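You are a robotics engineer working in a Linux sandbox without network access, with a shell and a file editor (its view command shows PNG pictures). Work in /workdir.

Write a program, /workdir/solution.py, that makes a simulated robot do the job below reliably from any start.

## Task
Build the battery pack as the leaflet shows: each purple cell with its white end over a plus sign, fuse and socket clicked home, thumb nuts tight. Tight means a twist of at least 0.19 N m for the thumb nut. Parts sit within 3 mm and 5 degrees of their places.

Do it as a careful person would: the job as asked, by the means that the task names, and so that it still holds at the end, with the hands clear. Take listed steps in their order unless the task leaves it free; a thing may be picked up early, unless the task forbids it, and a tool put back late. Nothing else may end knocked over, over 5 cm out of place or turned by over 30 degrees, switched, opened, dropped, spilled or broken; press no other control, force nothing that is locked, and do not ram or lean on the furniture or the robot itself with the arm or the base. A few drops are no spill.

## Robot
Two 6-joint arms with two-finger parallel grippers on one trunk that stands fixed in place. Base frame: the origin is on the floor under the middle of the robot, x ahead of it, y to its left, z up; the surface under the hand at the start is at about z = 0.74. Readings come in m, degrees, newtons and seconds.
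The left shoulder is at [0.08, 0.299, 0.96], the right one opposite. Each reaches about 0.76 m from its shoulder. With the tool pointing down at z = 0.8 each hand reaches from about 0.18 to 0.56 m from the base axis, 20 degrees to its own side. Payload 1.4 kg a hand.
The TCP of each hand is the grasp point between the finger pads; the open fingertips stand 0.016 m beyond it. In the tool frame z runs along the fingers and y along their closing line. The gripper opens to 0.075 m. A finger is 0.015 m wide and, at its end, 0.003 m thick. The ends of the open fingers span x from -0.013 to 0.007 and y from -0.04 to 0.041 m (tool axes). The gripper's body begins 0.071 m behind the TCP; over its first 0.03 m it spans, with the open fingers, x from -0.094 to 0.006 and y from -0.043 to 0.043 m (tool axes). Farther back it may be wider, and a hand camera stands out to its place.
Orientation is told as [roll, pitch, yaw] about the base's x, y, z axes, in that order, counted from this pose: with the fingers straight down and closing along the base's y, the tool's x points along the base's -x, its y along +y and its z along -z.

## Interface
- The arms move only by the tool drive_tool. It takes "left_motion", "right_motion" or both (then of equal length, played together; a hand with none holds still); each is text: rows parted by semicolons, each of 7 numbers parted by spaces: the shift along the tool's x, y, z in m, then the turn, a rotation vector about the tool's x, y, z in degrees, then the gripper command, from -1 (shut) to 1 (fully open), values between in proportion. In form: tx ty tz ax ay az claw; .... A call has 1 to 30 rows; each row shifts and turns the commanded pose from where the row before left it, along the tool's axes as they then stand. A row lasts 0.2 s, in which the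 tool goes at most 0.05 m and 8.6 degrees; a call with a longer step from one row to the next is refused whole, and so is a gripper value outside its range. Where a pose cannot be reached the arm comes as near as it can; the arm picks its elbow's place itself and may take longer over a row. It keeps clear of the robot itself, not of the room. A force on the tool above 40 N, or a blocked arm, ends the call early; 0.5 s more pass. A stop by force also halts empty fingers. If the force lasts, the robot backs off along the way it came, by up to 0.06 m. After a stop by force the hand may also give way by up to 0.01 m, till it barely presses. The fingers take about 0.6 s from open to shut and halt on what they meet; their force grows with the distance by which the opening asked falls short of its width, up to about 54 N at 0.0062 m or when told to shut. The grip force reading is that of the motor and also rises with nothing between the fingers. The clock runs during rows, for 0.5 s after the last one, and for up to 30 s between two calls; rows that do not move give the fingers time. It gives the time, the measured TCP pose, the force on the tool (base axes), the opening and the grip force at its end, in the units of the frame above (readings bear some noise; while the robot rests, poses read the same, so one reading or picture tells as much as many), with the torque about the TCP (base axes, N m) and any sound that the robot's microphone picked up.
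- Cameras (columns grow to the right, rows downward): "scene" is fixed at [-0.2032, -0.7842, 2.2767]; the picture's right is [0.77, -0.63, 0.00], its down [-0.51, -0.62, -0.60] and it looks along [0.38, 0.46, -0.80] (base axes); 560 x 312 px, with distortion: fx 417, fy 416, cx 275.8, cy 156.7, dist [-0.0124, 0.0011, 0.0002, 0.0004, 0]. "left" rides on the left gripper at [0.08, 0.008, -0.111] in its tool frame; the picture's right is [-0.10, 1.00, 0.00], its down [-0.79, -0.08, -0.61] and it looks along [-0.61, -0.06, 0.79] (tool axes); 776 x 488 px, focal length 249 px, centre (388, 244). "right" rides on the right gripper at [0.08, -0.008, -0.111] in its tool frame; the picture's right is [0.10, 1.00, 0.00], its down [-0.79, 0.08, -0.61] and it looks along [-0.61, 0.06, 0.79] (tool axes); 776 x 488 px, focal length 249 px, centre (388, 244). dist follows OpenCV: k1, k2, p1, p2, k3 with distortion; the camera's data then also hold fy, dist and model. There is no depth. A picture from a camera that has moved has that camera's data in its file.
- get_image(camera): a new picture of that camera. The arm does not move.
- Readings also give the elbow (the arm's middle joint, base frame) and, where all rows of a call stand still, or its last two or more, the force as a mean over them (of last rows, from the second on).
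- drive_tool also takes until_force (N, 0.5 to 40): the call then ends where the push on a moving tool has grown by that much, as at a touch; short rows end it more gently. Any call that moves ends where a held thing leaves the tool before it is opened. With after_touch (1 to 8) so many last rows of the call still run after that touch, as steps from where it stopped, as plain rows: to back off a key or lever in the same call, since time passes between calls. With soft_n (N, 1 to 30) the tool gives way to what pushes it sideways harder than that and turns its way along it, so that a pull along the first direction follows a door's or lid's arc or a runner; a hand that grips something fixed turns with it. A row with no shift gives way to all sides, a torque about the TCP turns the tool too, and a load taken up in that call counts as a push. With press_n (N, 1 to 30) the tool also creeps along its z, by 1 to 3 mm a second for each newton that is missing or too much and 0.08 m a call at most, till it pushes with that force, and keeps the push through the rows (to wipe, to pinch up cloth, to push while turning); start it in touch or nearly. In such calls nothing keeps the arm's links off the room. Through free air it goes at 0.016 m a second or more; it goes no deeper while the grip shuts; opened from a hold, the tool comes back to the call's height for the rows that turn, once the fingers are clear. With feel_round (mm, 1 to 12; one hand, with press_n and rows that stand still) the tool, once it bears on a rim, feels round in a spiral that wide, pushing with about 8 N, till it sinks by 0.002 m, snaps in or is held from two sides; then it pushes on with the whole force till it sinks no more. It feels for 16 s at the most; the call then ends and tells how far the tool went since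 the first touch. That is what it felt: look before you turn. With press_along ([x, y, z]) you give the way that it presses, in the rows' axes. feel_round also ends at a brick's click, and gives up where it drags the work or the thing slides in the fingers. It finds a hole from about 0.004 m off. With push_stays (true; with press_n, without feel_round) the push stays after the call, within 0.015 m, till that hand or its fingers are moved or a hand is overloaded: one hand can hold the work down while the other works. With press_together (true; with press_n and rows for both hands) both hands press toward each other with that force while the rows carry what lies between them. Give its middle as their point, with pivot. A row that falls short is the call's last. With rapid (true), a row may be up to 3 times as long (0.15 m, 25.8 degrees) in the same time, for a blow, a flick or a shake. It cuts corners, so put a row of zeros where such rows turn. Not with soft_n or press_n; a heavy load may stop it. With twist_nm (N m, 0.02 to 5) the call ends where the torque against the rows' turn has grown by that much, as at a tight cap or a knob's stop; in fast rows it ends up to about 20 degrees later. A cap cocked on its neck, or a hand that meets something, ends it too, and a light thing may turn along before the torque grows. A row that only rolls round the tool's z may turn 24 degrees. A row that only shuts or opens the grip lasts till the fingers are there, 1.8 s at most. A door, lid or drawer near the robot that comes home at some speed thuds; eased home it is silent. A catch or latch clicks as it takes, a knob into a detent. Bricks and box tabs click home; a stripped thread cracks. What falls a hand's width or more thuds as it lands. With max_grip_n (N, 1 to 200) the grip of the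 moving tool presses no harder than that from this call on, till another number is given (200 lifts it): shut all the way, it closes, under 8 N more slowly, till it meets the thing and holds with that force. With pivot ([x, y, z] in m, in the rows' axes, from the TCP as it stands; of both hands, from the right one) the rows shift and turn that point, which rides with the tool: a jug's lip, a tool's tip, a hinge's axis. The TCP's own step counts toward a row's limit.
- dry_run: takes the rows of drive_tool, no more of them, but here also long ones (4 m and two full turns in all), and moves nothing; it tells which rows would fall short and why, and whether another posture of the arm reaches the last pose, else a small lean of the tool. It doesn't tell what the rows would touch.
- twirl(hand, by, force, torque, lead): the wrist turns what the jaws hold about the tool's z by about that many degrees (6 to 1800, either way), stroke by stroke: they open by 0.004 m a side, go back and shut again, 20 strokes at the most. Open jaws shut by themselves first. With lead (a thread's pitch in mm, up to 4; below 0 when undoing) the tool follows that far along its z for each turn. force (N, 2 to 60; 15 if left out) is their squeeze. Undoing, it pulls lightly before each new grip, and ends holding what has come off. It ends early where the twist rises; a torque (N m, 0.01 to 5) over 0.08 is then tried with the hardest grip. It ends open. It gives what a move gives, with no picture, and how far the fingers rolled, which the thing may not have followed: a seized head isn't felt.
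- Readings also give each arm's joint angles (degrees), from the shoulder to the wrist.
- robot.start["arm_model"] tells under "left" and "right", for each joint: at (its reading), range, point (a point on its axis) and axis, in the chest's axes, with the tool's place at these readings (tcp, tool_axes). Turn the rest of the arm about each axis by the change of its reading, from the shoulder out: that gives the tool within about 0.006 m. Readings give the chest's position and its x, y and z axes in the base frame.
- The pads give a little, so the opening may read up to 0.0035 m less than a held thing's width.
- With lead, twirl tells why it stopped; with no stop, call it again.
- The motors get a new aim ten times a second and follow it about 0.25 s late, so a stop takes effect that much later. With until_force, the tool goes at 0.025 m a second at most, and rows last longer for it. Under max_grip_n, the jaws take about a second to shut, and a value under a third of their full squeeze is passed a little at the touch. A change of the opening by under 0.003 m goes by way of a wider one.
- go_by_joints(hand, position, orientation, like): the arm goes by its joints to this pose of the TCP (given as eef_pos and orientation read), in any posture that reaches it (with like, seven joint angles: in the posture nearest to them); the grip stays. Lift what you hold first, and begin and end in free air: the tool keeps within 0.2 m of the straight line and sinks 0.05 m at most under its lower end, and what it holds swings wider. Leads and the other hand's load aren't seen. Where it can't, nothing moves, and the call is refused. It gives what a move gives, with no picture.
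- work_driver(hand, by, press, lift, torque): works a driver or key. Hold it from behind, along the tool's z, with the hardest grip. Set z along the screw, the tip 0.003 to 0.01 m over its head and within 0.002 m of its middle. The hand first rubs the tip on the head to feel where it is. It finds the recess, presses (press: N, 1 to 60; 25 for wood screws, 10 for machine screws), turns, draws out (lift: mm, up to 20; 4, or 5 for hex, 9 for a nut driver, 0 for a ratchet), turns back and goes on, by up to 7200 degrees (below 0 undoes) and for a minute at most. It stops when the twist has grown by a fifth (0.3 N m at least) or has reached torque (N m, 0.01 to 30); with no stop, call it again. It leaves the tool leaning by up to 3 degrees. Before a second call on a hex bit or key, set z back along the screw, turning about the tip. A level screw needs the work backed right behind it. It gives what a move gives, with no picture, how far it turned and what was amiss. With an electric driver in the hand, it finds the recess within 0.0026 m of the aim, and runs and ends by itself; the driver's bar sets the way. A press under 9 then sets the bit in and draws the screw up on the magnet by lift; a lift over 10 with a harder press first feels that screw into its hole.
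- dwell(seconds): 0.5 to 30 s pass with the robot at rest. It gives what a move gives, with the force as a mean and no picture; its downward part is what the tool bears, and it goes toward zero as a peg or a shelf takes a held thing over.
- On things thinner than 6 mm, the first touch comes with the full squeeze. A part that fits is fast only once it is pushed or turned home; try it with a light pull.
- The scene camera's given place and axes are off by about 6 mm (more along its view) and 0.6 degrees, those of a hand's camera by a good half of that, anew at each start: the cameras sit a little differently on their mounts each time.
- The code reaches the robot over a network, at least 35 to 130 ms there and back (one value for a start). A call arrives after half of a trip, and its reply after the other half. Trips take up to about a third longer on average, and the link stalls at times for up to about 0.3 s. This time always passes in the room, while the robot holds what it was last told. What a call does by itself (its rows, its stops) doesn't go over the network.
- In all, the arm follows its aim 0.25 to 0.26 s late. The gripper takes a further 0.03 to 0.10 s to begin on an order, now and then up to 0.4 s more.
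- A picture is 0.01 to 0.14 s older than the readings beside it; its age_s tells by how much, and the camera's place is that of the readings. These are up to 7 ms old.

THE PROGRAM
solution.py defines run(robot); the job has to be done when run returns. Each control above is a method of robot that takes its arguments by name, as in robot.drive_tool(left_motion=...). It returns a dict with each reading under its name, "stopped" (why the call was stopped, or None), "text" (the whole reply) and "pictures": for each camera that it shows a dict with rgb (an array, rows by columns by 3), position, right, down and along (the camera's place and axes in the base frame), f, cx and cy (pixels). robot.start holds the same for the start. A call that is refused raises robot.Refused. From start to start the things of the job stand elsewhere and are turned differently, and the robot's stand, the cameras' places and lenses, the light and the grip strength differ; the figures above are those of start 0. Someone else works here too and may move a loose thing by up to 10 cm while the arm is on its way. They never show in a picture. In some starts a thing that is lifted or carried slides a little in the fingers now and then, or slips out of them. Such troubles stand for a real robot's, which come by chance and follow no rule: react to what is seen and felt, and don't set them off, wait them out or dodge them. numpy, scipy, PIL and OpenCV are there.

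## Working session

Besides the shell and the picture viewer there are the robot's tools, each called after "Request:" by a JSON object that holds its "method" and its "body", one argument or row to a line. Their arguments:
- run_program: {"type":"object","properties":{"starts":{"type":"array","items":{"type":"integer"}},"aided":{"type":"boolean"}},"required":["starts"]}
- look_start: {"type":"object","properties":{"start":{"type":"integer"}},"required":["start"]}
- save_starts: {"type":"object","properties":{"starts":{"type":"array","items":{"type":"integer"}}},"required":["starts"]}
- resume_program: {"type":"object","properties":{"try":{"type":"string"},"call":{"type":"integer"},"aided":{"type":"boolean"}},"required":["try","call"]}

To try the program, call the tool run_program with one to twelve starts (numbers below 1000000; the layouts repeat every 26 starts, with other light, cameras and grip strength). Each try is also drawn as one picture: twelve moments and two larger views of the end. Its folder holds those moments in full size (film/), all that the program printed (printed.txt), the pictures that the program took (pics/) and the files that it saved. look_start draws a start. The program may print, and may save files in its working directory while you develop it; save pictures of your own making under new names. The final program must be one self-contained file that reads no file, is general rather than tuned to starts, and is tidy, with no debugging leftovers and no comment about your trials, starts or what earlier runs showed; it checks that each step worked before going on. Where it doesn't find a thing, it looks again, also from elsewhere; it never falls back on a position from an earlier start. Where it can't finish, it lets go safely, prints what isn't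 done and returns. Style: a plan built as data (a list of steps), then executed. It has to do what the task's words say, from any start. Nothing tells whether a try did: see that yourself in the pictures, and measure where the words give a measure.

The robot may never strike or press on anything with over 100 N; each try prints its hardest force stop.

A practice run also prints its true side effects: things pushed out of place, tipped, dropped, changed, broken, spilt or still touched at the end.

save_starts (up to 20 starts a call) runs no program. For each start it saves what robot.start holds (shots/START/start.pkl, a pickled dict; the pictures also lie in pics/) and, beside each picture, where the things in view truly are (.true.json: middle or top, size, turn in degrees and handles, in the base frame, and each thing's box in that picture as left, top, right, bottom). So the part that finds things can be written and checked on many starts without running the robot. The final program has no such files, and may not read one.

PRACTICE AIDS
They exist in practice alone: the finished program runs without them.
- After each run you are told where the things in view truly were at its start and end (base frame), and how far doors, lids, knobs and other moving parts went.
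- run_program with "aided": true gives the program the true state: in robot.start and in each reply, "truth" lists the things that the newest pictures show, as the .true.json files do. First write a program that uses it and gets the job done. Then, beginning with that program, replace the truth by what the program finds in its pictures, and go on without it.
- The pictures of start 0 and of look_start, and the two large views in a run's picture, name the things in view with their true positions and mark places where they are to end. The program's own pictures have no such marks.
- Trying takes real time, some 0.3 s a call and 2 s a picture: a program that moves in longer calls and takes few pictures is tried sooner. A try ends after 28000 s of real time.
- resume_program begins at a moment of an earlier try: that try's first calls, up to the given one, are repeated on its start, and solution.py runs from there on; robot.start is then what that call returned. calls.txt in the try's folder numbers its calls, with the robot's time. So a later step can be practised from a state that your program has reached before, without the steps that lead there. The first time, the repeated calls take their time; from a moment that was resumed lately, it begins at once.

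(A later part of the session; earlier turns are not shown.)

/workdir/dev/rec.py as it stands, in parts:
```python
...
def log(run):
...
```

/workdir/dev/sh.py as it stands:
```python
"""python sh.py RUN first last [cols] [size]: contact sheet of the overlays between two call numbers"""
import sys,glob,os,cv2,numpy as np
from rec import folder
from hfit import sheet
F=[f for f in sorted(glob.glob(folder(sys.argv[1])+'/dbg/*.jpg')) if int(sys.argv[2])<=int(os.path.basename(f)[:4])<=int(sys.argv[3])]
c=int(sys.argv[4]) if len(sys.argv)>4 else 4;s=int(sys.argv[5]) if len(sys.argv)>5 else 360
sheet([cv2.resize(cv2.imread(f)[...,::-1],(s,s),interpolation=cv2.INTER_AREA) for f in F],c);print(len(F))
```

```bash
cd /workdir/dev; cat ../runs/023_start7/log.txt | cut -c1-215
```

```text
86     TEXT None | ['taken']
86     TEXT None | ['taken']
86 ===== fuse t 0 cpu 0
93   inspect fuse 0.87 -> 0.86 [-0.2  0.5 -0.7  0.  -0.   0.7]
93   plan first 1.07 last 0.14 direct 13.66
93   relay 9.52 then right 0.92
93   move fuse [ 461. -495.   10.] right w 26.20 open 40.20 skew 0 cost 0.14 joints [-30.  56.  57.  64.  -0.  53.] [ 315. -425.    4.]
96     hover 0.90 116 [-0.9 -1.6  0.   0.   0.   0.1]
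98     settle 0.34 0.59
99     down [-0.1 -0.3  0.2 -0.2  0.1 -0.1] [ 0.1 -0.6  1.4]
100     gap 24.80 of 26.20
104     held 0.53 0.64 100 [ 0.2 -0.1  0.3  0.   0.  -0.1] [-3.   0.   5.2  0.  -2.9 -0.1] gap 24.80
113   inspect fuse 0.80 -> 0.81 [ 3.3  5.1 -1.6 -0.   0.  -4.1]
113   plan first 0.49 last 0.14 direct 4.73
113   move fuse [ 318. -420.    4.] right w 26.20 open 40.20 skew 0 cost 0.45 joints [-47.  44.  96.  55. -24.  49.] direct
116     hover 0.81 90 [-3.2 -2.1 -0.5  0.  -0.  -0.5]
118     settle 0.78 0.61
119     down [ 0.2 -0.1  0.3  0.1  0.  -0.1] [-1.1  1.5  0.8]
120     gap 24.90 of 26.20
121 ===== heldfuse t 68 cpu 20
125     housing 0.55 180 1 err [-1.   1.9  0.4  0.3  0.   0.2]
125     held 0.21 0.42 10 [ 0.7 -0.   0.4  0.   0.  -0.1] [-0.3  0.   1.2  0.  -5.5 -0.1] gap 24.90
125   line-up 5.47 2.93 release [  0.    0.    4.    0.    0.  179.1] 34.20
127     settle 3.63 3.47
129     settle 1.34 1.83
130     housing 0.63 272 1 err [-0.8  1.5 -0.6 -0.1 -0.1  0.2]
130     held 0.71 0.76 43 [-0.1  0.1 -0.  -0.   0.  -0. ] [-0.6  0.1  0.8 -0.   0.4 -0. ] gap 24.50
130   line-up 2.05 2.90 release [  0.    0.    4.    0.    0.  179.1] 34.20
132     settle 0.64 0.50
133     housing 0.55 267 1 err [-0.7  0.9 -0.4 -0.1 -0.2  0. ]
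133     held 0.64 0.46 31 [-0.   0.1  0.  -0.   0.  -0. ] [-1.   0.   1.3  0.  -1.2 -0. ] gap 24.50
133   line-up 0.49 0.61 release [  0.    0.    4.    0.    0.  179.1] 34.20
134     down 6.28 [ 0.1  0.2  1.5  0.  -0.1 -0. ] [ 0.1 -0.8  3.1]
135     down 0.00 [ 0.1  1.6  2.5  0.6 -0.1 -0.1] [-2.  -0.5  6. ]
136     housing 0.61 203 1 err [-0.7  0.7 -0.5 -0.2 -0.   0.1]
136     held 0.34 0.34 19 [ 0.1 -0.   0.   0.   0.  -0. ] [ 0.1 -0.  -0.   0.   0.2 -0. ] gap 24.50
136   inserted [ 0.3  1.9  2.7  0.7 -0.3 -0.2]
137 push 3 [-0.3  2.3  1.2] [-3.3 -2.7  7.8] [([0.446, -0.206, 0.772], 89.0, 4)]
138 push 6 [-0.   2.8 -0.5] [-3.  -4.  10.9] [([0.446, -0.206, 0.771], 89.0, 3)]
139 push 9 [-0.2  2.9 -1.6] [-1.3 -6.7 13. ] [([0.446, -0.206, 0.77], 89.0, 3)]
140     TEXT None | ['heard: snap']
140 push 12 [-0.1  2.9 -5.4] [-2.9 -4.9 12.4] [([0.446, -0.206, 0.767], 89.0, 3)]
141 push 15 [ 0.1  2.8 -5.9] [-1.7 -7.4 16.9] [([0.446, -0.206, 0.767], 89.0, 3)]
142 push 18 [-0.4  2.8 -6.5] [ -1.9 -10.5  18.9] [([0.446, -0.206, 0.767], 89.0, 3)]
143 push 21 [-0.2  3.1 -7.2] [ -4.4 -12.8  23.4] [([0.446, -0.206, 0.767], 88.0, 2)]
144 push 24 [-0.2  3.3 -8.3] [ -5.  -15.4  27.6] [([0.447, -0.206, 0.767], 88.0, 2)]
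145 push 27 [-1.5  3.9 -9.8] [ -3.4 -16.9  29. ] [([0.447, -0.206, 0.767], 88.0, 3)]
146     housing 0.27 123 5 err [-0.7  0.7 -0.5 -0.2 -0.   0.1]
146     held 0.00 0.00 0 [-0. -0.  0. -0. -0.  0.] [-0. -0.  0. -0. -0.  0.] gap 24.50
150     housing 0.61 281 1 err [-1.7  1.9  0.8 -0.2 -0.3  0.2]
150   seat 0.55 23 [ 0.  -0.   0.1 -3.4 -0.2  0.2]
150 truth [([0.446, -0.207, 0.767], 90.0, 0)]
150 ===== socket t 107 cpu 22
156   inspect socket 0.77 -> 0.75 [  -0.6    1.3   -0.3   96.1 -149.     4.5]
156   plan first 0.79 last 0.24 direct 5.95
156   relay 5.63 then right 0.15
156   move socket [ 596. -623.   16.] right w 16.00 open 30.00 skew 0 cost 0.79 joints [-26.  69.  37.  34.  19.  23.] [ 555. -430.   16.]
159     hover 0.73 114 [-0.4 -0.3 -0.3  0.   0.  -0.5]
161     settle 1.18 2.37
162     down [ 0.4 -0.1  0.   0.2 -0.2 -0.3] [-2.4  1.   0.7]
163     gap 15.00 of 16.00
167     held 0.37 0.75 66 [-3.9  0.1  1.3 -0.   0.5  0.1] [-3.   0.2  4.7 -0.3 25.9  0.1] gap 15.00
168     TEXT stopped in row 18 (right hand): the force on the tool changed by as much as was asked; the commanded pose now lies on the row's line, as far along as the tool got | ["stopped in row 18 (right hand): the
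178   inspect socket 0.80 -> 0.14 [-10.3   9.3  -4.8   3.   12.6   4.2]
178   plan first 0.00 last 0.24 direct 0.37
178   move socket [ 555. -430.   16.] right w 22.20 open 36.20 skew 0 cost 0.06 joints [-10.  69.  29.  78.  -5. -76.] direct
181     hover 0.08 135 [ 0.1  1.6 -0.   0.   0.  -0.2]
181 TROUBLE the socket is not where it was
187   inspect socket 0.00 -> 0.41 [ -14.4   11.6   -4.2  -72.7 -150.9    4.7]
187   plan first 0.04 last 0.24 direct inf
187   relay 23.74 then right 5.15
187   move socket [ 541. -418.   15.] right w 22.20 open 36.20 skew 0 cost 5.57 joints [-29.  83.  18.  91. -36.  83.] [ 550. -285.    8.]
190     hover 0.12 85 [ 3.   8.3  0.1 -0.   0.  -6.3]
190 TROUBLE the socket is not where it was
196   inspect socket 0.00 -> 0.18 [   1.1    8.4   -4.5  -70.5 -163.1    1.5]
196   plan first 0.04 last 0.24 direct inf
196   relay 20.64 then right 5.15
196   move socket [ 541. -418.   18.] right w 22.20 open 31.20 skew 0 cost 3.53 joints [-29.  82.  19.  91. -36.  83.] [ 550. -285.    8.]
200     hover 0.17 81 [ 6.3  4.7 -0.   0.   0.1 -8.1]
200 TROUBLE the socket is not where it was
206   inspect socket 0.00 -> 0.19 [ 1.2  4.9 -6.5 -6.   0.2 -0.1]
206   plan first 0.04 last 0.24 direct inf
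206   relay 19.91 then right 3.57
206   move socket [ 541. -418.   18.] right w 22.20 open 36.20 skew -12 cost 6.13 joints [-27.  63.  50.  63. -53. -75.] [ 335. -510.    8.]
209     hover 0.15 109 [-2.2  6.9 -0.9 -0.  -0.1  0.4]
209 TROUBLE the socket is not where it was
209 ===== board t 203 cpu 42
215   inspect board 0.68 -> 0.12 [ 7.6 -5.2  7.3 -1.7  3.2 -0.8]
215   plan first 0.25 last 0.00 direct 0.50
215   move board [ 561. -538.   11.] right w 20 open 34.00 skew 0 cost 0.25 joints [-22.  68.  34.  57.  14.  29.] direct
218     hover 0.08 208 [ 2.1 -6.8  0.4  0.   0.  -1.4]
218 TROUBLE the board is not where it was
224   inspect board 0.00 -> 0.11 [ 0.5 -9.2  9.5  1.2 -1.9 -2.5]
224   plan first 0.25 last 0.00 direct 0.50
224   move board [ 561. -538.   11.] right w 20 open 34.00 skew 0 cost 0.25 joints [-22.  68.  34.  57.  14.  29.] direct
227     hover 0.12 205 [  7.8 -11.7   0.8   0.    0.    1.8]
227 TROUBLE the board is not where it was
233   inspect board 0.00 -> 0.15 [ 4.5 -6.8  9.  -1.1 -5.1 -1.3]
233   plan first 0.25 last 0.00 direct 0.50
233   move board [ 561. -538.   11.] right w 20 open 34.00 skew 0 cost 0.25 joints [-22.  68.  34.  57.  14.  29.] direct
236     hover 0.17 209 [12.  -6.4  0.3 -0.1  0.   1. ]
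236 TROUBLE the board is not where it was
242   inspect board 0.00 -> 0.15 [ 3.9 -6.6 10.  -0.6 -5.9 -1.2]
242   plan first 0.25 last 0.00 direct 0.50
242   move board [ 561. -538.   11.] right w 20 open 34.00 skew 0 cost 0.25 joints [-22.  68.  34.  57.  14.  29.] direct
245     hover 0.10 207 [ 5.7 -9.7  0.6 -0.   0.   1.5]
245 TROUBLE the board is not where it was
251   inspect board 0.00 -> 0.11 [ 4.9 -6.8  8.5 -0.6  0.9 -1.5]
251   plan first 0.25 last 0.00 direct 0.50
251   move board [ 561. -538.   11.] right w 20 open 34.00 skew 0 cost 0.25 joints [-22.  68.  34.  57.  14.  29.] direct
254     hover 0.08 205 [ 4.6 -6.8  1.  -0.1 -0.1  3.8]
254 TROUBLE the board is not where it was
254 ===== lid t 247 cpu 45
260   inspect lid 0.73 -> 0.71 [ 0.7  1.2  0.5 -0.   0.   0.1]
260   plan first 0.01 last 0.01 direct 0.01
260   move lid [ 325. -116.   19.] right w 14.20 open 28.20 skew 0.00 cost 0.00 joints [ 42.  32.  99.  46.  -1. -49.] direct
263     hover 0.82 88 [-0.3  2.8  1.7 -0.  -0.   0.2]
265     settle 1.65 0.28
266     down [ 0.3 -0.7 -0.6 -0.3  0.2  0.2] [-0.6 -0.3  2.3]
267     gap 16.00 of 14.20
268 ===== heldlid t 262 cpu 46
271     housing 0.26 587 5 err [-1.6 -0.2  0.1 -0.1 -1.3 -0.2]
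271     held 0.71 0.71 58 [ 3.3 -0.   0.2  0.   1.5  0.2] [ 0.7 -0.  -0.3  0.1  6.   0. ] gap 16.00
271   line-up 4.74 6.19 release [  0.    0.    0.    0.    0.  179.1] 22.20
273     settle 2.52 1.02
275     settle 1.95 0.82
276     housing 0.22 585 5 err [-3.4  0.9  2.6 -0.4 -2.9 -0.6]
276     held 0.71 0.71 64 [ 0.2 -0.  -0.  -0.   0.1  0. ] [ 1.1 -0.  -1.5 -0.1  1.3  0. ] gap 16.00
276   line-up 4.48 4.95 release [  0.    0.    0.    0.    0.  179.1] 22.20
278     settle 1.90 2.01
280     settle 0.76 1.39
281     housing 0.22 547 5 err [-4.4  2.   0.4 -0.3 -2.2 -0.4]
281     held 0.68 0.70 63 [ 0.1 -0.  -0.  -0.   0.1 -0.1] [ 0.9 -0.  -1.4 -0.1  1.2 -0. ] gap 16.00
281   line-up 2.06 4.57 release [  0.    0.    0.    0.    0.  179.1] 22.20
283     settle 3.90 3.47
285     settle 2.95 3.02
286     housing 0.25 549 5 err [-2.8  0.8 -0.4  0.3 -2.3 -0.4]
286     held 0.71 0.72 60 [ 0.1 -0.  -0.1 -0.   0.1 -0. ] [ 0.7 -0.  -1.4 -0.1  1.4 -0.1] gap 16.00
286   line-up 3.18 5.76 release [  0.    0.    0.    0.    0.  179.1] 22.20
287     down 15.03 [-2.4 -2.8  4.8 -1.4  0.2 -0.4] [ 1.   2.7 14.4]
290     wiggle -0.28 [-1.6 -0.7 10.3]
291     down 7.92 [-2.9 -2.7 10.  -0.6  0.2 -0.3] [ 1.   2.2 23.4]
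294     wiggle 1.20 [-3.2 -2.2 11.4]
295     down 6.98 [-2.9 -1.7 10.9 -0.5  0.4 -0.2] [ 0.   0.6 23.1]
299     housing 0.21 600 5 err [-1.8 -0.5  2.4 -0.5 -2.1 -0.3]
299     held 0.68 0.70 64 [ 0.2 -0.1  0.1 -0.   0.3 -0.2] [ 1.  -0.1 -1.5 -0.   2.4 -0.2] gap 16.00
299   line-up 4.33 5.54 release [  0.    0.    0.    0.    0.  179.1] 22.20
301     settle 3.55 3.69
303     settle 1.78 3.30
304     housing 0.24 610 5 err [-2.2 -0.4  0.5  0.  -1.8 -0.2]
304     held 0.69 0.69 64 [ 0.1  0.   0.  -0.   0.2 -0. ] [ 0.8 -0.  -1.7 -0.   2.3 -0.1] gap 16.00
304   line-up 1.28 0.94 release [  0.    0.    0.    0.    0.  179.1] 22.20
305     down 10.88 [ 0.6 -0.4  1.3 -0.2 -0.5  0.2] [-0.4 -0.4 -0.6]
306     down 0.00 [ 0.2 -2.5  1.9 -0.7 -0.4  0.1] [-2.3  1.4  3.4]
307     housing 0.23 541 5 err [-0.7 -0.9 -2.1  0.4 -0.5  0. ]
307     held 0.69 0.74 61 [ 0.1  0.  -0.   0.   0.1 -0. ] [ 0.8 -0.  -1.8 -0.   2.  -0. ] gap 16.00
307   inserted [-0.1 -2.4  4.6 -1.2 -1.6 -0.1]
310     wiggle -0.64 [0.4 0.6 8.8]
311     down 0.00 [-0.1 -1.8  3.3 -1.2 -0.5 -0.1] [-2.9 -1.2  5. ]
312     housing 0.22 525 5 err [-0.6 -1.1 -2.3  0.5 -0.5 -0.1]
312     held 0.70 0.72 67 [ 0.1  0.  -0.1 -0.   0.2  0. ] [ 0.8 -0.  -1.7 -0.1  1.8 -0. ] gap 16.00
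312   inserted [ 0.  -2.1  3.7 -1.4 -0.5 -0. ]
315     wiggle 0.02 [-2.7 -1.2  7.2]
316     down 0.00 [ 1.6 -1.5  3.8 -0.8 -0.3 -0.1] [0.1 0.9 7.3]
317     housing 0.24 546 5 err [ 0.  -1.2 -1.1  0.4  0.2 -0. ]
317     held 0.69 0.73 58 [-0.  -0.  -0.1 -0.   0.1 -0.1] [ 0.9 -0.  -2.  -0.   2.3 -0.1] gap 16.00
317   inserted [ 1.4 -1.7  2.7 -0.9 -1.1 -0.1]
321     housing 0.27 603 5 err [-0.6 -0.8  0.   0.  -0.8 -0.2]
321     held 0.71 0.75 68 [ 0.   0.  -0.1 -0.   0.1  0. ] [ 0.9 -0.  -2.1  0.1  2.3  0. ] gap 16.00
321   line-up 3.22 2.07 release [  0.    0.    0.    0.    0.  179.1] 22.20
323     settle 1.50 0.68
324     housing 0.22 594 5 err [-1.7  0.7  0.2  0.3 -1.3 -0.1]
324     held 0.70 0.73 63 [-0.   0.  -0.  -0.   0.1 -0. ] [ 0.8 -0.  -2.   0.   2.2  0. ] gap 16.00
324   line-up 1.41 2.38 release [  0.    0.    0.    0.    0.  179.1] 22.20
325     down 10.39 [-0.1 -1.  -2.3 -0.3  0.2 -0. ] [ 0.9  0.8 -1.3]
326     down 0.00 [-0.4 -2.7  2.3 -0.9 -0.1 -0.1] [-0.1  0.9  3.5]
327     housing 0.21 532 5 err [-0.8 -0.4 -1.2  0.3 -0.2 -0.1]
327     held 0.70 0.72 64 [ 0.   0.  -0.1  0.   0.1  0. ] [ 0.8 -0.  -2.  -0.   1.9  0. ] gap 16.00
327   inserted [-0.3 -1.8  3.8 -0.9 -1.3 -0.1]
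330     wiggle -0.87 [-1.4 -2.4  7.1]
331     down 0.00 [-0.3 -1.9  2.4 -0.9 -0.7 -0. ] [-3.7 -1.   6.2]
332     housing 0.22 539 5 err [-0.2 -0.6 -0.9  0.1  0.4 -0.2]
332     held 0.69 0.73 62 [ 0.   0.  -0.1 -0.   0.1  0.1] [ 0.8 -0.  -1.9 -0.1  1.9  0.1] gap 16.00
332   inserted [-0.5 -2.   2.3 -0.9 -1.2 -0. ]
335     wiggle -0.33 [-1.9 -0.7  8. ]
336     down 0.00 [ 1.  -2.1  1.8 -0.6 -0.8 -0.2] [-3.2 -0.5  5.9]
337     housing 0.22 561 5 err [-0.9 -0.9 -2.3  0.3 -0.5 -0.1]
337     held 0.68 0.73 61 [ 0.  -0.  -0.1 -0.   0.1 -0. ] [ 0.9 -0.  -2.1 -0.   2.1 -0. ] gap 16.00
337   inserted [ 1.7 -2.   3.3 -0.9  0.1 -0.2]
338 TROUBLE the lid does not go in
341     housing 0.24 695 5 err [-0.9 -0.8  0.3  0.5 -0.7 -0.1]
341   seat 0.84 85 [ 0.3 -0.8  3.1 -0.6  0.8 -0.2]
341 truth [([0.468, -0.133, 0.791], -90.0, 0)]
341 ===== end t 447 cpu 57
```

```bash
cd /workdir/dev; export OMP_NUM_THREADS=1 OPENBLAS_NUM_THREADS=1; python sh.py 023 93 181 6 290
```

```text
24
```

View /workdir/v/a.png

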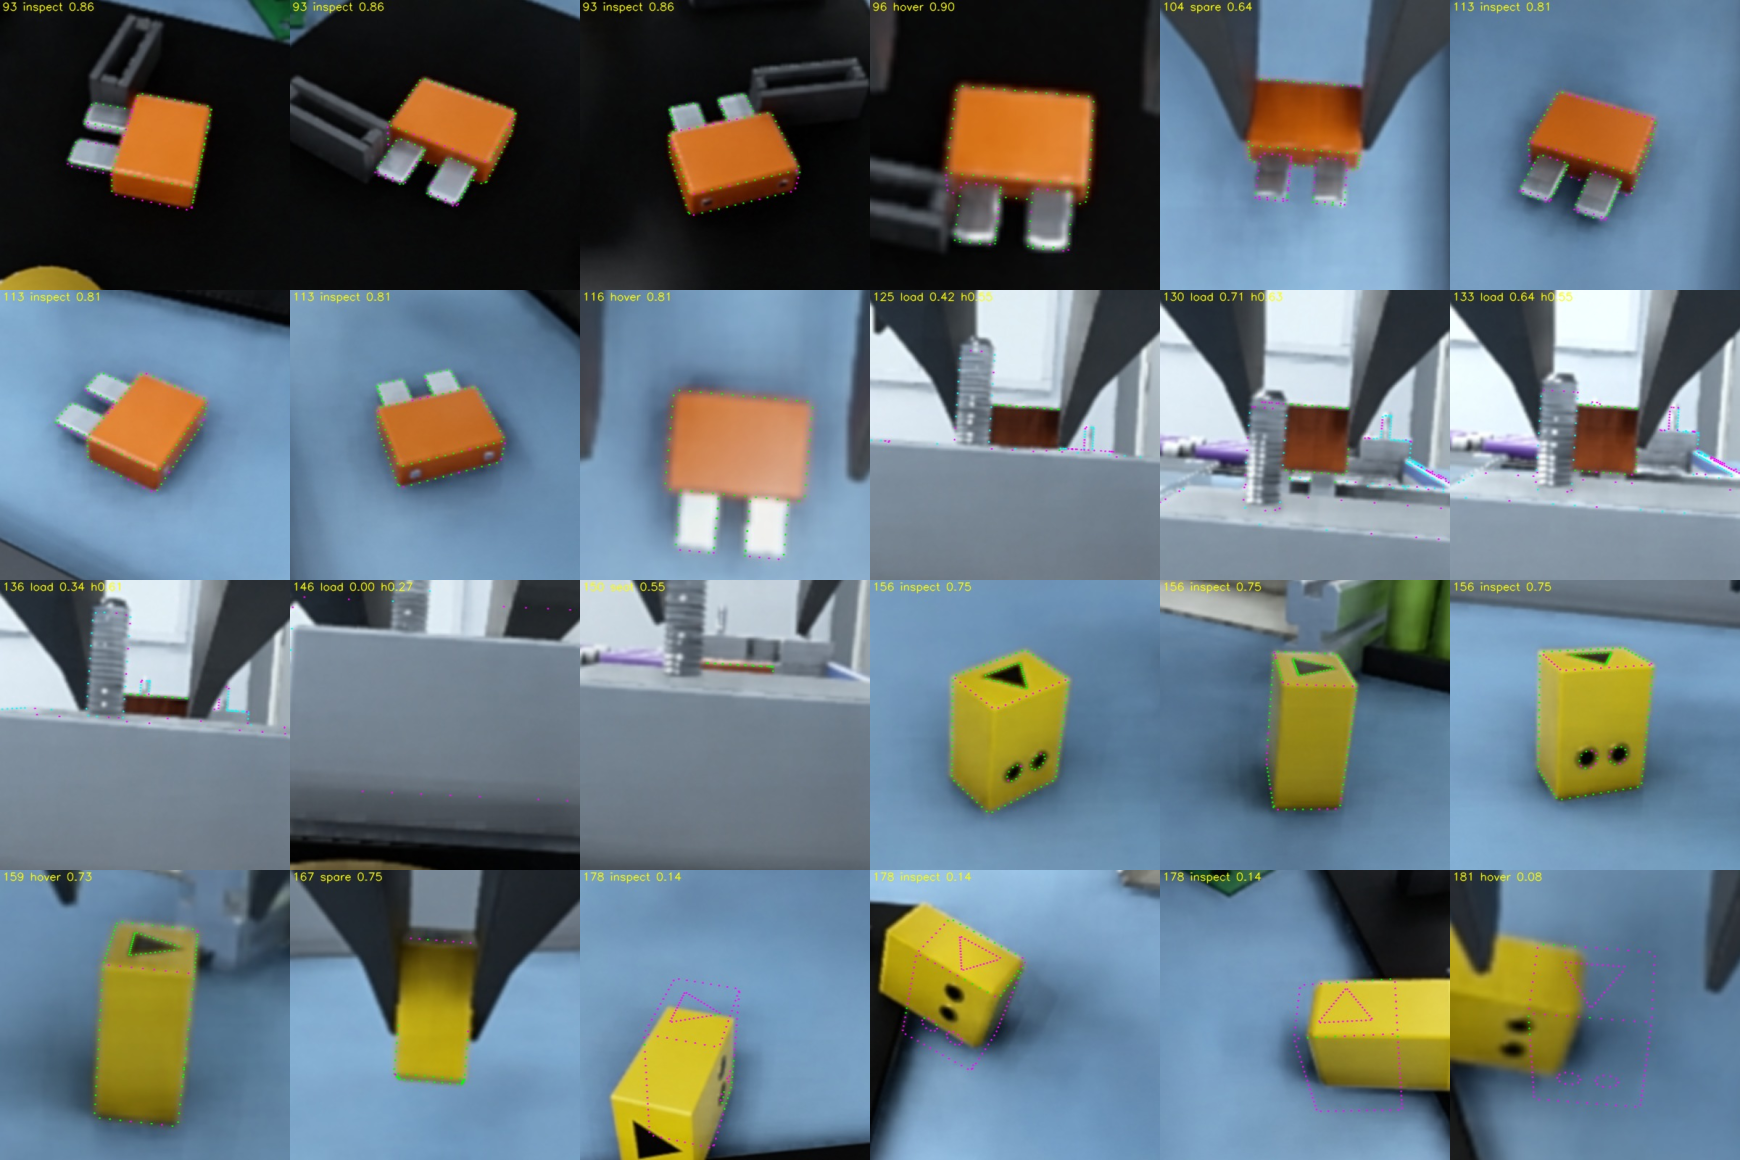

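```bash
cd /workdir/dev; export OMP_NUM_THREADS=1 OPENBLAS_NUM_THREADS=1; cat > tt.py <<'E'
"""python tt.py RUN first_call from to name...: truth over calls"""
import rec,sys
L=rec.log(sys.argv[1]);n0=int(sys.argv[2]);last={}
for k,(name,kw,r) in enumerate(L):
    n=n0+k
    if not int(sys.argv[3])<=n<=int(sys.argv[4]): continue
    for nm in sys.argv[5:]:
        T=[([round(c*1000) for c in t['centre']],t['yaw'],t['tilt']) for t in r.get('truth',[]) if nm in t['name']]
        if T and T!=last.get(nm): print(n,name[:5],nm,T,'tcp',[round(c*1000,1) for c in r.get('right_eef_pos',[])],r.get('right_orientation'),r.get('right_finger_gap'));last[nm]=T
E
python tt.py 023 86 86 215 socket board; python tt.py 023 86 96 136 fuse; python - <<'E'
import rec
L=rec.log('023');print(L[168-86][2]['text'][-420:]);print(L[168-86][2]['truth'][0],[k for k in L[168-86][2]])
E
```

```text
86 start socket [([610, -609, 756], -57.0, 0)] tcp [242.5, -472.8, 966.9] [-0.2, -3.0, -38.0] 0.0745
86 start board [([575, -526, 750], 125.0, 0)] tcp [242.5, -472.8, 966.9] [-0.2, -3.0, -38.0] 0.0745
163 drive socket [([611, -609, 756], -58.0, 0)] tcp [607.5, -609.2, 773.4] [1.9, -43.1, -57.4] 0.015
164 drive socket [([613, -610, 779], -58.0, 1)] tcp [609.1, -610.0, 798.2] [2.2, -43.6, -57.7] 0.015
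165 drive socket [([565, -421, 797], -27.0, 1)] tcp [559.6, -419.2, 814.5] [0.3, -42.6, -25.6] 0.015
166 drive socket [([568, -421, 790], -27.0, 0)] tcp [561.4, -419.2, 805.5] [0.4, -43.3, -25.4] 0.015
168 drive socket [([557, -411, 777], -24.0, 24)] tcp [544.1, -410.3, 791.6] [-4.2, -67.1, -20.1] 0.015
169 drive socket [([549, -405, 754], -1.0, 78)] tcp [544.1, -410.3, 791.7] [-4.3, -67.1, -20.1] 0.0241
189 drive socket [([559, -393, 750], 54.0, 91)] tcp [552.0, -419.7, 779.1] [-9.8, 38.4, -119.2] 0.0361
190 get_i socket [([558, -393, 751], 54.0, 91)] tcp [] None None
191 drive socket [([557, -395, 748], 55.0, 90)] tcp [580.8, -455.0, 780.1] [-0.1, -16.0, -52.4] 0.0747
191 drive board [([591, -531, 750], 122.0, 0)] tcp [580.8, -455.0, 780.1] [-0.1, -16.0, -52.4] 0.0747
201 drive board [([594, -532, 750], 122.0, 0)] tcp [542.7, -453.2, 785.4] [-3.4, -11.5, -71.8] 0.0745
96 get_i fuse [([475, -486, 750], 95.0, 90)] tcp [] None None
100 drive fuse [([474, -486, 751], 177.0, 90)] tcp [472.8, -499.0, 765.9] [2.4, -1.7, -82.8] 0.0248
101 drive fuse [([475, -487, 773], -167.0, 90)] tcp [474.2, -499.6, 790.4] [2.3, -1.9, -82.7] 0.0248
102 drive fuse [([326, -414, 786], 161.0, 90)] tcp [323.4, -428.2, 802.3] [1.7, -1.1, -95.7] 0.0248
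103 drive fuse [([327, -416, 774], -175.0, 90)] tcp [324.0, -430.3, 789.2] [2.2, -1.3, -96.1] 0.0248
105 drive fuse [([329, -415, 751], 87.0, 92)] tcp [324.7, -429.0, 765.7] [2.5, 1.1, -96.3] 0.0248
106 drive fuse [([329, -414, 744], -107.0, 90)] tcp [325.0, -429.0, 765.4] [2.6, 1.2, -96.3] 0.0339
120 drive fuse [([329, -413, 745], 140.0, 90)] tcp [319.2, -437.4, 757.5] [3.2, 28.7, -99.3] 0.0249
121 drive fuse [([330, -415, 770], -73.0, 90)] tcp [320.2, -438.9, 783.6] [3.7, 28.1, -99.0] 0.0249
122 drive fuse [([444, -213, 835], 88.0, 2)] tcp [442.8, -226.5, 852.8] [-2.5, -59.0, 91.1] 0.0249
123 drive fuse [([446, -212, 797], 89.0, 1)] tcp [444.3, -225.0, 814.5] [-5.5, -59.4, 95.1] 0.0249
124 drive fuse [([447, -212, 781], 89.0, 1)] tcp [444.8, -224.9, 798.9] [-5.9, -59.3, 95.5] 0.0249
126 drive fuse [([444, -205, 798], 90.0, 4)] tcp [443.1, -216.7, 817.7] [-6.9, -56.4, 96.6] 0.0249
127 drive fuse [([447, -205, 787], 90.0, 4)] tcp [445.0, -216.4, 806.0] [-7.6, -56.1, 97.2] 0.0249
128 drive fuse [([446, -206, 795], 90.0, 5)] tcp [444.2, -217.9, 814.9] [-6.8, -55.6, 96.5] 0.0245
129 drive fuse [([445, -206, 786], 90.0, 5)] tcp [443.6, -218.0, 804.6] [-6.9, -55.4, 96.7] 0.0245
131 drive fuse [([446, -208, 792], 90.0, 5)] tcp [444.8, -219.1, 812.8] [-6.6, -54.9, 96.2] 0.0245
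132 drive fuse [([445, -207, 782], 90.0, 5)] tcp [444.3, -220.1, 801.5] [-5.8, -55.0, 95.3] 0.0245
133 get_i fuse [([445, -208, 782], 90.0, 5)] tcp [] None None
134 drive fuse [([446, -208, 778], 90.0, 5)] tcp [444.7, -220.0, 796.9] [-6.5, -54.8, 96.0] 0.0245
135 drive fuse [([446, -206, 773], 89.0, 5)] tcp [444.6, -218.6, 791.7] [-6.7, -55.4, 96.1] 0.0245
6, 0.0, 128.4, -56.2, 105.2, 4.8]
right_elbow: [0.2523, -0.3286, 1.1575]
right joints allow a turn about the tool's z of: [110.0, -120.0]
chest position: [-0.0002, 0.0003, 0.9601]
chest axes: [[1.0, 0.0, 0.0002], [0.0, 1.0, -0.0002], [-0.0002, 0.0002, 1.0]]
stopped in row 18 (right hand): the force on the tool changed by as much as was asked; the commanded pose now lies on the row's line, as far along as the tool got
{'name': 'battery cell', 'centre': [0.408, 0.227, 0.753], 'size': [0.018, 0.065, 0.018], 'yaw': 89.0, 'tilt': 1, 'foot_top_z': [0.744, 0.762]} ['stopped', 'text', 'clock', 'left_eef_pos', 'left_orientation', 'left_wrist_force', 'left_moment', 'left_finger_gap', 'left_finger_force', 'left_joint angles', 'left_elbow', 'right_eef_pos', 'right_orientation', 'right_wrist_force', 'right_moment', 'right_finger_gap', 'right_finger_force', 'right_joint angles', 'right_elbow', "right joints allow a turn about the tool's z of", 'chest position', 'chest axes', 'stopped in row 18 (right hand)', 'truth', 'pictures']
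```

```bash
cd /workdir; ls; ls dev dev/src; wc -l dev/src/*; cat solution.py
```

```text
dev
pics
runs
shots
solution.py
start0
v
dev:
__pycache__
b1.py
b2.py
b3.py
ba.py
c0.py
c2.py
cl.py
dv.py
ffit.py
fit1.py
fit2.py
fixba.py
ftri.py
gr.py
h.pkl
h2.pkl
h2.py
hfit.py
kin.py
lib0.py
look.py
m.py
mo.py
mont.py
ortho.py
p1.py
p2.py
p3.py
pm.py
q.py
rec.py
resume.json
rs.py
s1.py
s2.py
sh.py
src
sw.pkl
sweep.py
t1.py
t2.py
t3.py
t4.py
t5.py
t6.py
tf.py
tomo.py
tt.py
v5.pkl
wrap.py
x1.py
x2.py
y1.py
y2.py
y3.py

dev/src:
__pycache__
a_geom.py
b_arm.py
c_vision.py
d_hand.py
e_parts.py
f_calib.py
g_scene.py
h_find.py
i_survey.py
j_plan.py
k_handle.py
      0 dev/src/__pycache__
    215 dev/src/a_geom.py
     84 dev/src/b_arm.py
    341 dev/src/c_vision.py
    163 dev/src/d_hand.py
    183 dev/src/e_parts.py
    138 dev/src/f_calib.py
    133 dev/src/g_scene.py
    113 dev/src/h_find.py
    119 dev/src/i_survey.py
    286 dev/src/j_plan.py
    322 dev/src/k_handle.py
   2097 total
import sys; sys.path.insert(0,'/workdir/dev')
from x2 import runwc: dev/src/__pycache__: Is a directory
```

```bash
cd /workdir/dev; cat src/a_geom.py src/b_arm.py
```

```text
import collections
import contextlib
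import copy
import functools
import itertools

import cv2
import numpy as np
from scipy.linalg import block_diag
from scipy.spatial import ConvexHull, cKDTree
from scipy.spatial.transform import Rotation

# ---------------------------------------------------------------- poses
# Lengths are in mm. A pose is a 4 x 4 matrix. Heights count from the bench top.

HOOKS = {}  # dev
log, note, show, checkpoint = [lambda *a, k=k: HOOKS[k](*a) if k in HOOKS else None for k in ("log", "note", "show", "checkpoint")]  # dev
BENCH_Z = 740.0
X, Y, Z = np.eye(3)


def unit(v):
    return v / (np.linalg.norm(v, axis=-1, keepdims=True) + 1e-12)


def rotation(vector):
    """The matrix of a rotation vector in radians."""
    return cv2.Rodrigues(np.array(vector, float))[0]


def rotvec(matrix):
    return Rotation.from_matrix(matrix[..., :3, :3]).as_rotvec()


def pose(place=(0, 0, 0), axes=None):
    out = np.eye(4)
    out[:3, 3] = place
    if axes is not None:
        out[:3, :3] = axes
    return out


def shift(x=0.0, y=0.0, z=0.0):
    return pose((x, y, z))


def turn(axis, degrees):
    """The turn about an axis through the origin; an array of angles gives a stack of poses."""
    angle = np.radians(degrees)[..., None, None]
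    k = np.zeros((4, 4))
    k[:3, :3] = np.cross(np.eye(3), unit(axis))
    return np.eye(4) + np.sin(angle) * k + (1 - np.cos(angle)) * k @ k


def inv(t):
    return np.linalg.inv(t)


def apply(t, points):
    return np.asarray(points) @ t[:3, :3].T + t[:3, 3]


def nudged(t, delta):
    """The pose shifted by delta[:3] and turned about its own origin by delta[3:] (outer axes)."""
    return pose(t[:3, 3] + delta[:3], rotation(delta[3:]) @ t[:3, :3])


def difference(to, start):
    """The delta for which nudged(start, delta) is `to`."""
    return np.concatenate([to[..., :3, 3] - start[..., :3, 3], rotvec(to @ inv(start))], -1)


def angle_between(a, b):
    return np.degrees(np.arccos(np.clip(unit(a) @ unit(b), -1, 1)))


def heading(v):
    return np.degrees(np.arctan2(v[1], v[0]))


def grid(*axes):
    """All points that combine the given coordinates."""
    return np.array(list(itertools.product(*map(np.atleast_1d, axes))), float)


# ---------------------------------------------------------------- solids and shapes

class Solid:
    """A convex body: its bounding planes, and points with tangents along its edges."""

    def __init__(self, planes, corners, paint, points=(), tangents=(), spine=(), radius=0.0):
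        self.planes, self.corners, self.paint, self.radius = np.array(planes, float), corners, paint, radius
        self.points, self.tangents, self.spine = (
            np.reshape(a, (-1, 3)) for a in (points, tangents, spine))


def along(a, b, step):
    """Evenly spread points between a and b, and the tangent at each."""
    a, b = np.array(a, float), np.array(b, float)
    count = max(1, int(np.linalg.norm(b - a) / step + 0.37))
    share = (np.arange(count)[:, None] + 0.5) / count
    return a + share * (b - a), np.tile(unit(b - a), (count, 1))


def box(x, y, z, paint, step=4.0):
    """A box between the given bounds. With step 0 its edges aren't looked for in pictures."""
    bounds = np.sort([x, y, z], axis=1)
    planes = [[*(s * np.eye(3)[i]), s * bounds[i, k]] for i in range(3) for k, s in enumerate((-1, 1))]
    thick = bounds[:, 1] - bounds[:, 0] > 0.3
    edges = []
    for corner in itertools.product(*[(0, 1) if t else (1,) for t in thick]):
        for i in range(3):
            if step and corner[i] == 0:
                a = bounds[range(3), corner]
                b = a.copy()
                b[i] = bounds[i, 1]
                edges.append(along(a, b, step))
    return Solid(planes, grid(*bounds), paint, *[np.vstack(e) for e in zip(*edges)])


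def rod(axis, middle, radius, ends, paint, step=3.0):
    """A cylinder along axis 0, 1 or 2; `middle` holds the other two coordinates."""
    w = np.eye(3)[axis]
    u, v = np.delete(np.eye(3), axis, 0)
    foot = middle[0] * u + middle[1] * v

    def ring(count):
        a = np.arange(count)[:, None] * 2 * np.pi / count
        return np.cos(a) * u + np.sin(a) * v

    planes = [[*n, n @ foot + radius * np.cos(np.pi / 16)] for n in ring(16)]
    planes += [[*-w, -min(ends)], [*w, max(ends)]]
    corners = np.vstack([foot + e * w + radius * ring(16) for e in ends])
    if not step:
        return Solid(planes, corners, paint)
    out = ring(max(10, int(2 * np.pi * radius / step + 0.37)))
    thick = abs(ends[1] - ends[0]) > 0.3
    rims = ends if thick else ends[1:]
    points = np.vstack([foot + e * w + radius * out for e in rims])
    tangents = np.vstack([np.cross(w, out) for _ in rims])
    spine = along(foot + ends[0] * w, foot + ends[1] * w, step)[0] if thick else ()
    solid = Solid(planes, corners, paint, points, tangents, spine, radius)
    solid.axis = w
    return solid


def hull(corners, paint, edges=(), step=2.0):
    """The convex hull of the corners; `edges` lists the pairs of corners to look for."""
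    corners = np.array(corners, float)
    equations = ConvexHull(corners).equations * [1, 1, 1, -1]
    planes = equations[np.unique(equations.round(4), axis=0, return_index=True)[1]]
    lines = [along(corners[a], corners[b], step) for a, b in edges]
    return Solid(planes, corners, paint, *[np.vstack(e) for e in zip(*lines)])


class Shape:
    """A union of solids in a frame of its own."""

    def __init__(self, solids):
        self.solids = solids
        self.paints = np.array([s.paint for s in solids])
        self.corners = np.vstack([s.corners for s in solids])
        self.bounds = np.array([self.corners.min(0), self.corners.max(0)])
        self.points = np.vstack([s.points for s in solids])
        self.tangents = np.vstack([s.tangents for s in solids])
        rods = [s for s in solids if len(s.spine)]
        self.spine = np.vstack([np.zeros((0, 7))] + [
            np.c_[s.spine, np.tile([*s.axis, s.radius], (len(s.spine), 1))] for s in rods])
        self.groups = []
        for count in sorted({len(s.planes) for s in solids}):
            index = np.array([i for i, s in enumerate(solids) if len(s.planes) == count])
            planes = np.array([solids[i].planes for i in index], np.float32).transpose(1, 0, 2)
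            self.groups.append((index, np.ascontiguousarray(planes)))

    def outline(self, eye):
        """Edge points and tangents, with the contours of the rods as seen from the eye."""
        middle, axis, radius = self.spine[:, :3], self.spine[:, 3:6], self.spine[:, 6:]
        out = eye - middle
        out -= axis * (out * axis).sum(1, keepdims=True)
        lean = np.minimum(radius / (np.linalg.norm(out, axis=1, keepdims=True) + 1e-9), 1)
        out = unit(out)
        side = np.cross(axis, out) * np.sqrt(1 - lean ** 2)
        contours = [middle + radius * (lean * out + s * side) for s in (1, -1)]
        return np.vstack([self.points] + contours), np.vstack([self.tangents, axis, axis])

    def may_meet(self, eye, rays):
        """Which rays from the eye pass through the shape's bounding box."""
        cross = (self.bounds - eye)[:, None] / np.where(rays == 0, 1e-9, rays)
        return np.maximum(cross.min(0).max(1), 0) <= cross.max(0).min(1) + 1e-6

    def cast(self, eye, rays):
        """For each ray from the eye: the multiple of it to the first hit, the solid, the normal."""
        rays = rays.astype(np.float32)
        each = np.arange(len(rays))
        reach, solid, normal = np.full(len(rays), np.inf), np.zeros(len(rays), int), np.zeros_like(rays)
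        for index, planes in self.groups:
            room = (planes[..., 3] - planes[..., :3] @ eye.astype(np.float32))[..., None]
            rate = (planes[..., :3].reshape(-1, 3) @ rays.T).reshape(*planes.shape[:2], -1)
            rate[rate == 0] = 1e-9
            cross = room / rate
            entries = np.where(rate < 0, cross, np.float32(0))
            enter = entries.max(0)
            leave = np.where(rate > 0, cross, np.float32(np.inf)).min(0)
            enter[(enter > leave) | (enter <= 0)] = np.inf
            first = enter.argmin(0)
            hit = each[enter[first, each] < reach]
            reach[hit], solid[hit] = enter[first[hit], hit], index[first[hit]]
            normal[hit] = planes[entries[:, first[hit], hit].argmax(0), first[hit], :3]
        return reach, solid, normal

    def distance(self, points):
        """A lower bound of each point's distance from the shape; below zero inside it."""
        points = np.c_[points, -np.ones(len(points))].astype(np.float32)
        return np.min([(planes.reshape(-1, 4) @ points.T).reshape(*planes.shape[:2], -1).max(0).min(0)
                       for _, planes in self.groups], axis=0)
from a_geom import *  # dev

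# ---------------------------------------------------------------- kinematics
# Joints, in degrees: swing, shoulder, elbow, wrist pitch, wrist side, roll.

JOINT_LOW = np.array([-110.0, -70, 11, -68, -80, -114])
JOINT_HIGH = np.array([110.0, 110, 155, 98, 80, 114])
INWARD_SWING = 68.0
JOINT_AXES = (Z, Y, Y, Y, X, Z)
LINK_MASSES = ((1, 0.8, (0, 0, 132)), (2, 1.0, (0, 0, 126)), (3, 0.8, (0, 0, 37)), (5, 0.7, (4, 0, 67)))
OFFSET_SPREAD = np.array([1.0, 1.5, 1.5, 2, 2, 4])
USUAL_GIVE = np.array([0, 0.05, 0.1, 0.7, 0.7, 0])
GIVE_SPREAD = np.array([0.01, 0.06, 0.15, 0.4, 0.4, 0.3])
POINTING_DOWN = turn(Y, 180)


def tool_pose(place, yaw=0.0, forward=0.0, roll=0.0):
    """A tool pose: fingers down, then rolled, tipped forward and turned about the vertical."""
    return shift(*place) @ turn(Z, yaw) @ turn(Y, -forward) @ turn(X, roll) @ POINTING_DOWN


class Kinematics:
    def __init__(self, start, side):
        model = start["arm_model"][side]
        points = np.array(model["point"]) * 1000
        foot, shoulder, _, elbow, wrist, cross, roll = points
        roll_axis = unit(np.array(model["axis"][6]))
        centre = roll + roll_axis * ((cross - roll) @ roll_axis)
        self.foot = np.r_[foot[:2], shoulder[2] - BENCH_Z] + np.array(start["chest position"]) * 1000
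        self.lengths = np.linalg.norm([(shoulder - foot) * [1, 1, 0], elbow - shoulder,
                                       wrist - elbow, centre - wrist], axis=1)
        self.tool_offset = np.array(model["tool_axes"]) @ (np.array(model["tcp"]) * 1000 - centre)
        self.links = [shift(*self.foot), shift(x=self.lengths[0]),
                      *(shift(z=length) for length in self.lengths[1:]), np.eye(4)]
        self.low, self.high = JOINT_LOW.copy(), JOINT_HIGH.copy()
        (self.low if side == "left" else self.high)[0] = -np.sign(self.foot[1]) * INWARD_SWING

    def frames(self, joints):
        frames, frame = [], np.eye(4)
        for i, (link, axis) in enumerate(zip(self.links, JOINT_AXES)):
            frame = frame @ link @ turn(axis, joints[..., i])
            frames.append(frame)
        return frames

    def forward(self, joints):
        return self.frames(joints)[-1] @ shift(*self.tool_offset)

    def weight_torques(self, joints):
        frames = self.frames(joints)
        torques = np.zeros(joints.shape)
        for link, mass, middle in LINK_MASSES:
            place = frames[link] @ np.r_[middle, 1.0]
            for i in range(1, link + 1):
                lever, axis = place - frames[i][..., 3], frames[i][..., :3, :3] @ JOINT_AXES[i]
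                torques[..., i] += mass * 0.00981 * (lever[..., 0] * axis[..., 1] - lever[..., 1] * axis[..., 0])
        return torques

    def inverse(self, tools):
        """The joints for tool poses. Out of reach, the elbow comes out below zero."""
        offset, upper, fore, link = self.lengths
        axes = tools[..., :3, :3]
        centre = tools[..., :3, 3] - axes @ self.tool_offset - self.foot
        swing = np.arctan2(centre[..., 1], centre[..., 0])
        cos, sin = np.cos(swing)[..., None], np.sin(swing)[..., None]
        radial = cos * axes[..., 0, :] + sin * axes[..., 1, :]
        lateral = cos * axes[..., 1, :] - sin * axes[..., 0, :]
        pitch = np.arctan2(radial[..., 2], axes[..., 2, 2]) % (2 * np.pi)
        side = -np.arcsin(np.clip(lateral[..., 2], -1, 1))
        roll = np.arctan2(lateral[..., 0], lateral[..., 1])
        out = np.hypot(centre[..., 0], centre[..., 1]) - offset - link * np.sin(pitch)
        up = centre[..., 2] - link * np.cos(pitch)
        stretch = (out ** 2 + up ** 2 - upper ** 2 - fore ** 2) / (2 * upper * fore)
        elbow = np.arccos(np.clip(stretch, -1, 1))
        shoulder = np.arctan2(out, up) - np.arctan2(fore * np.sin(elbow), upper + fore * np.cos(elbow))
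        wrist = pitch - shoulder - elbow
        elbow = elbow - np.maximum(stretch - 1, 0)
        return np.degrees(np.stack([swing, shoulder, elbow, wrist, side, roll], -1))

    def slack(self, joints):
        """Degrees left to the nearest joint limit; below zero beyond it."""
        return np.minimum(joints - self.low, self.high - joints).min(-1)

    def clip(self, joints):
        return np.clip(joints, self.low, self.high)
```

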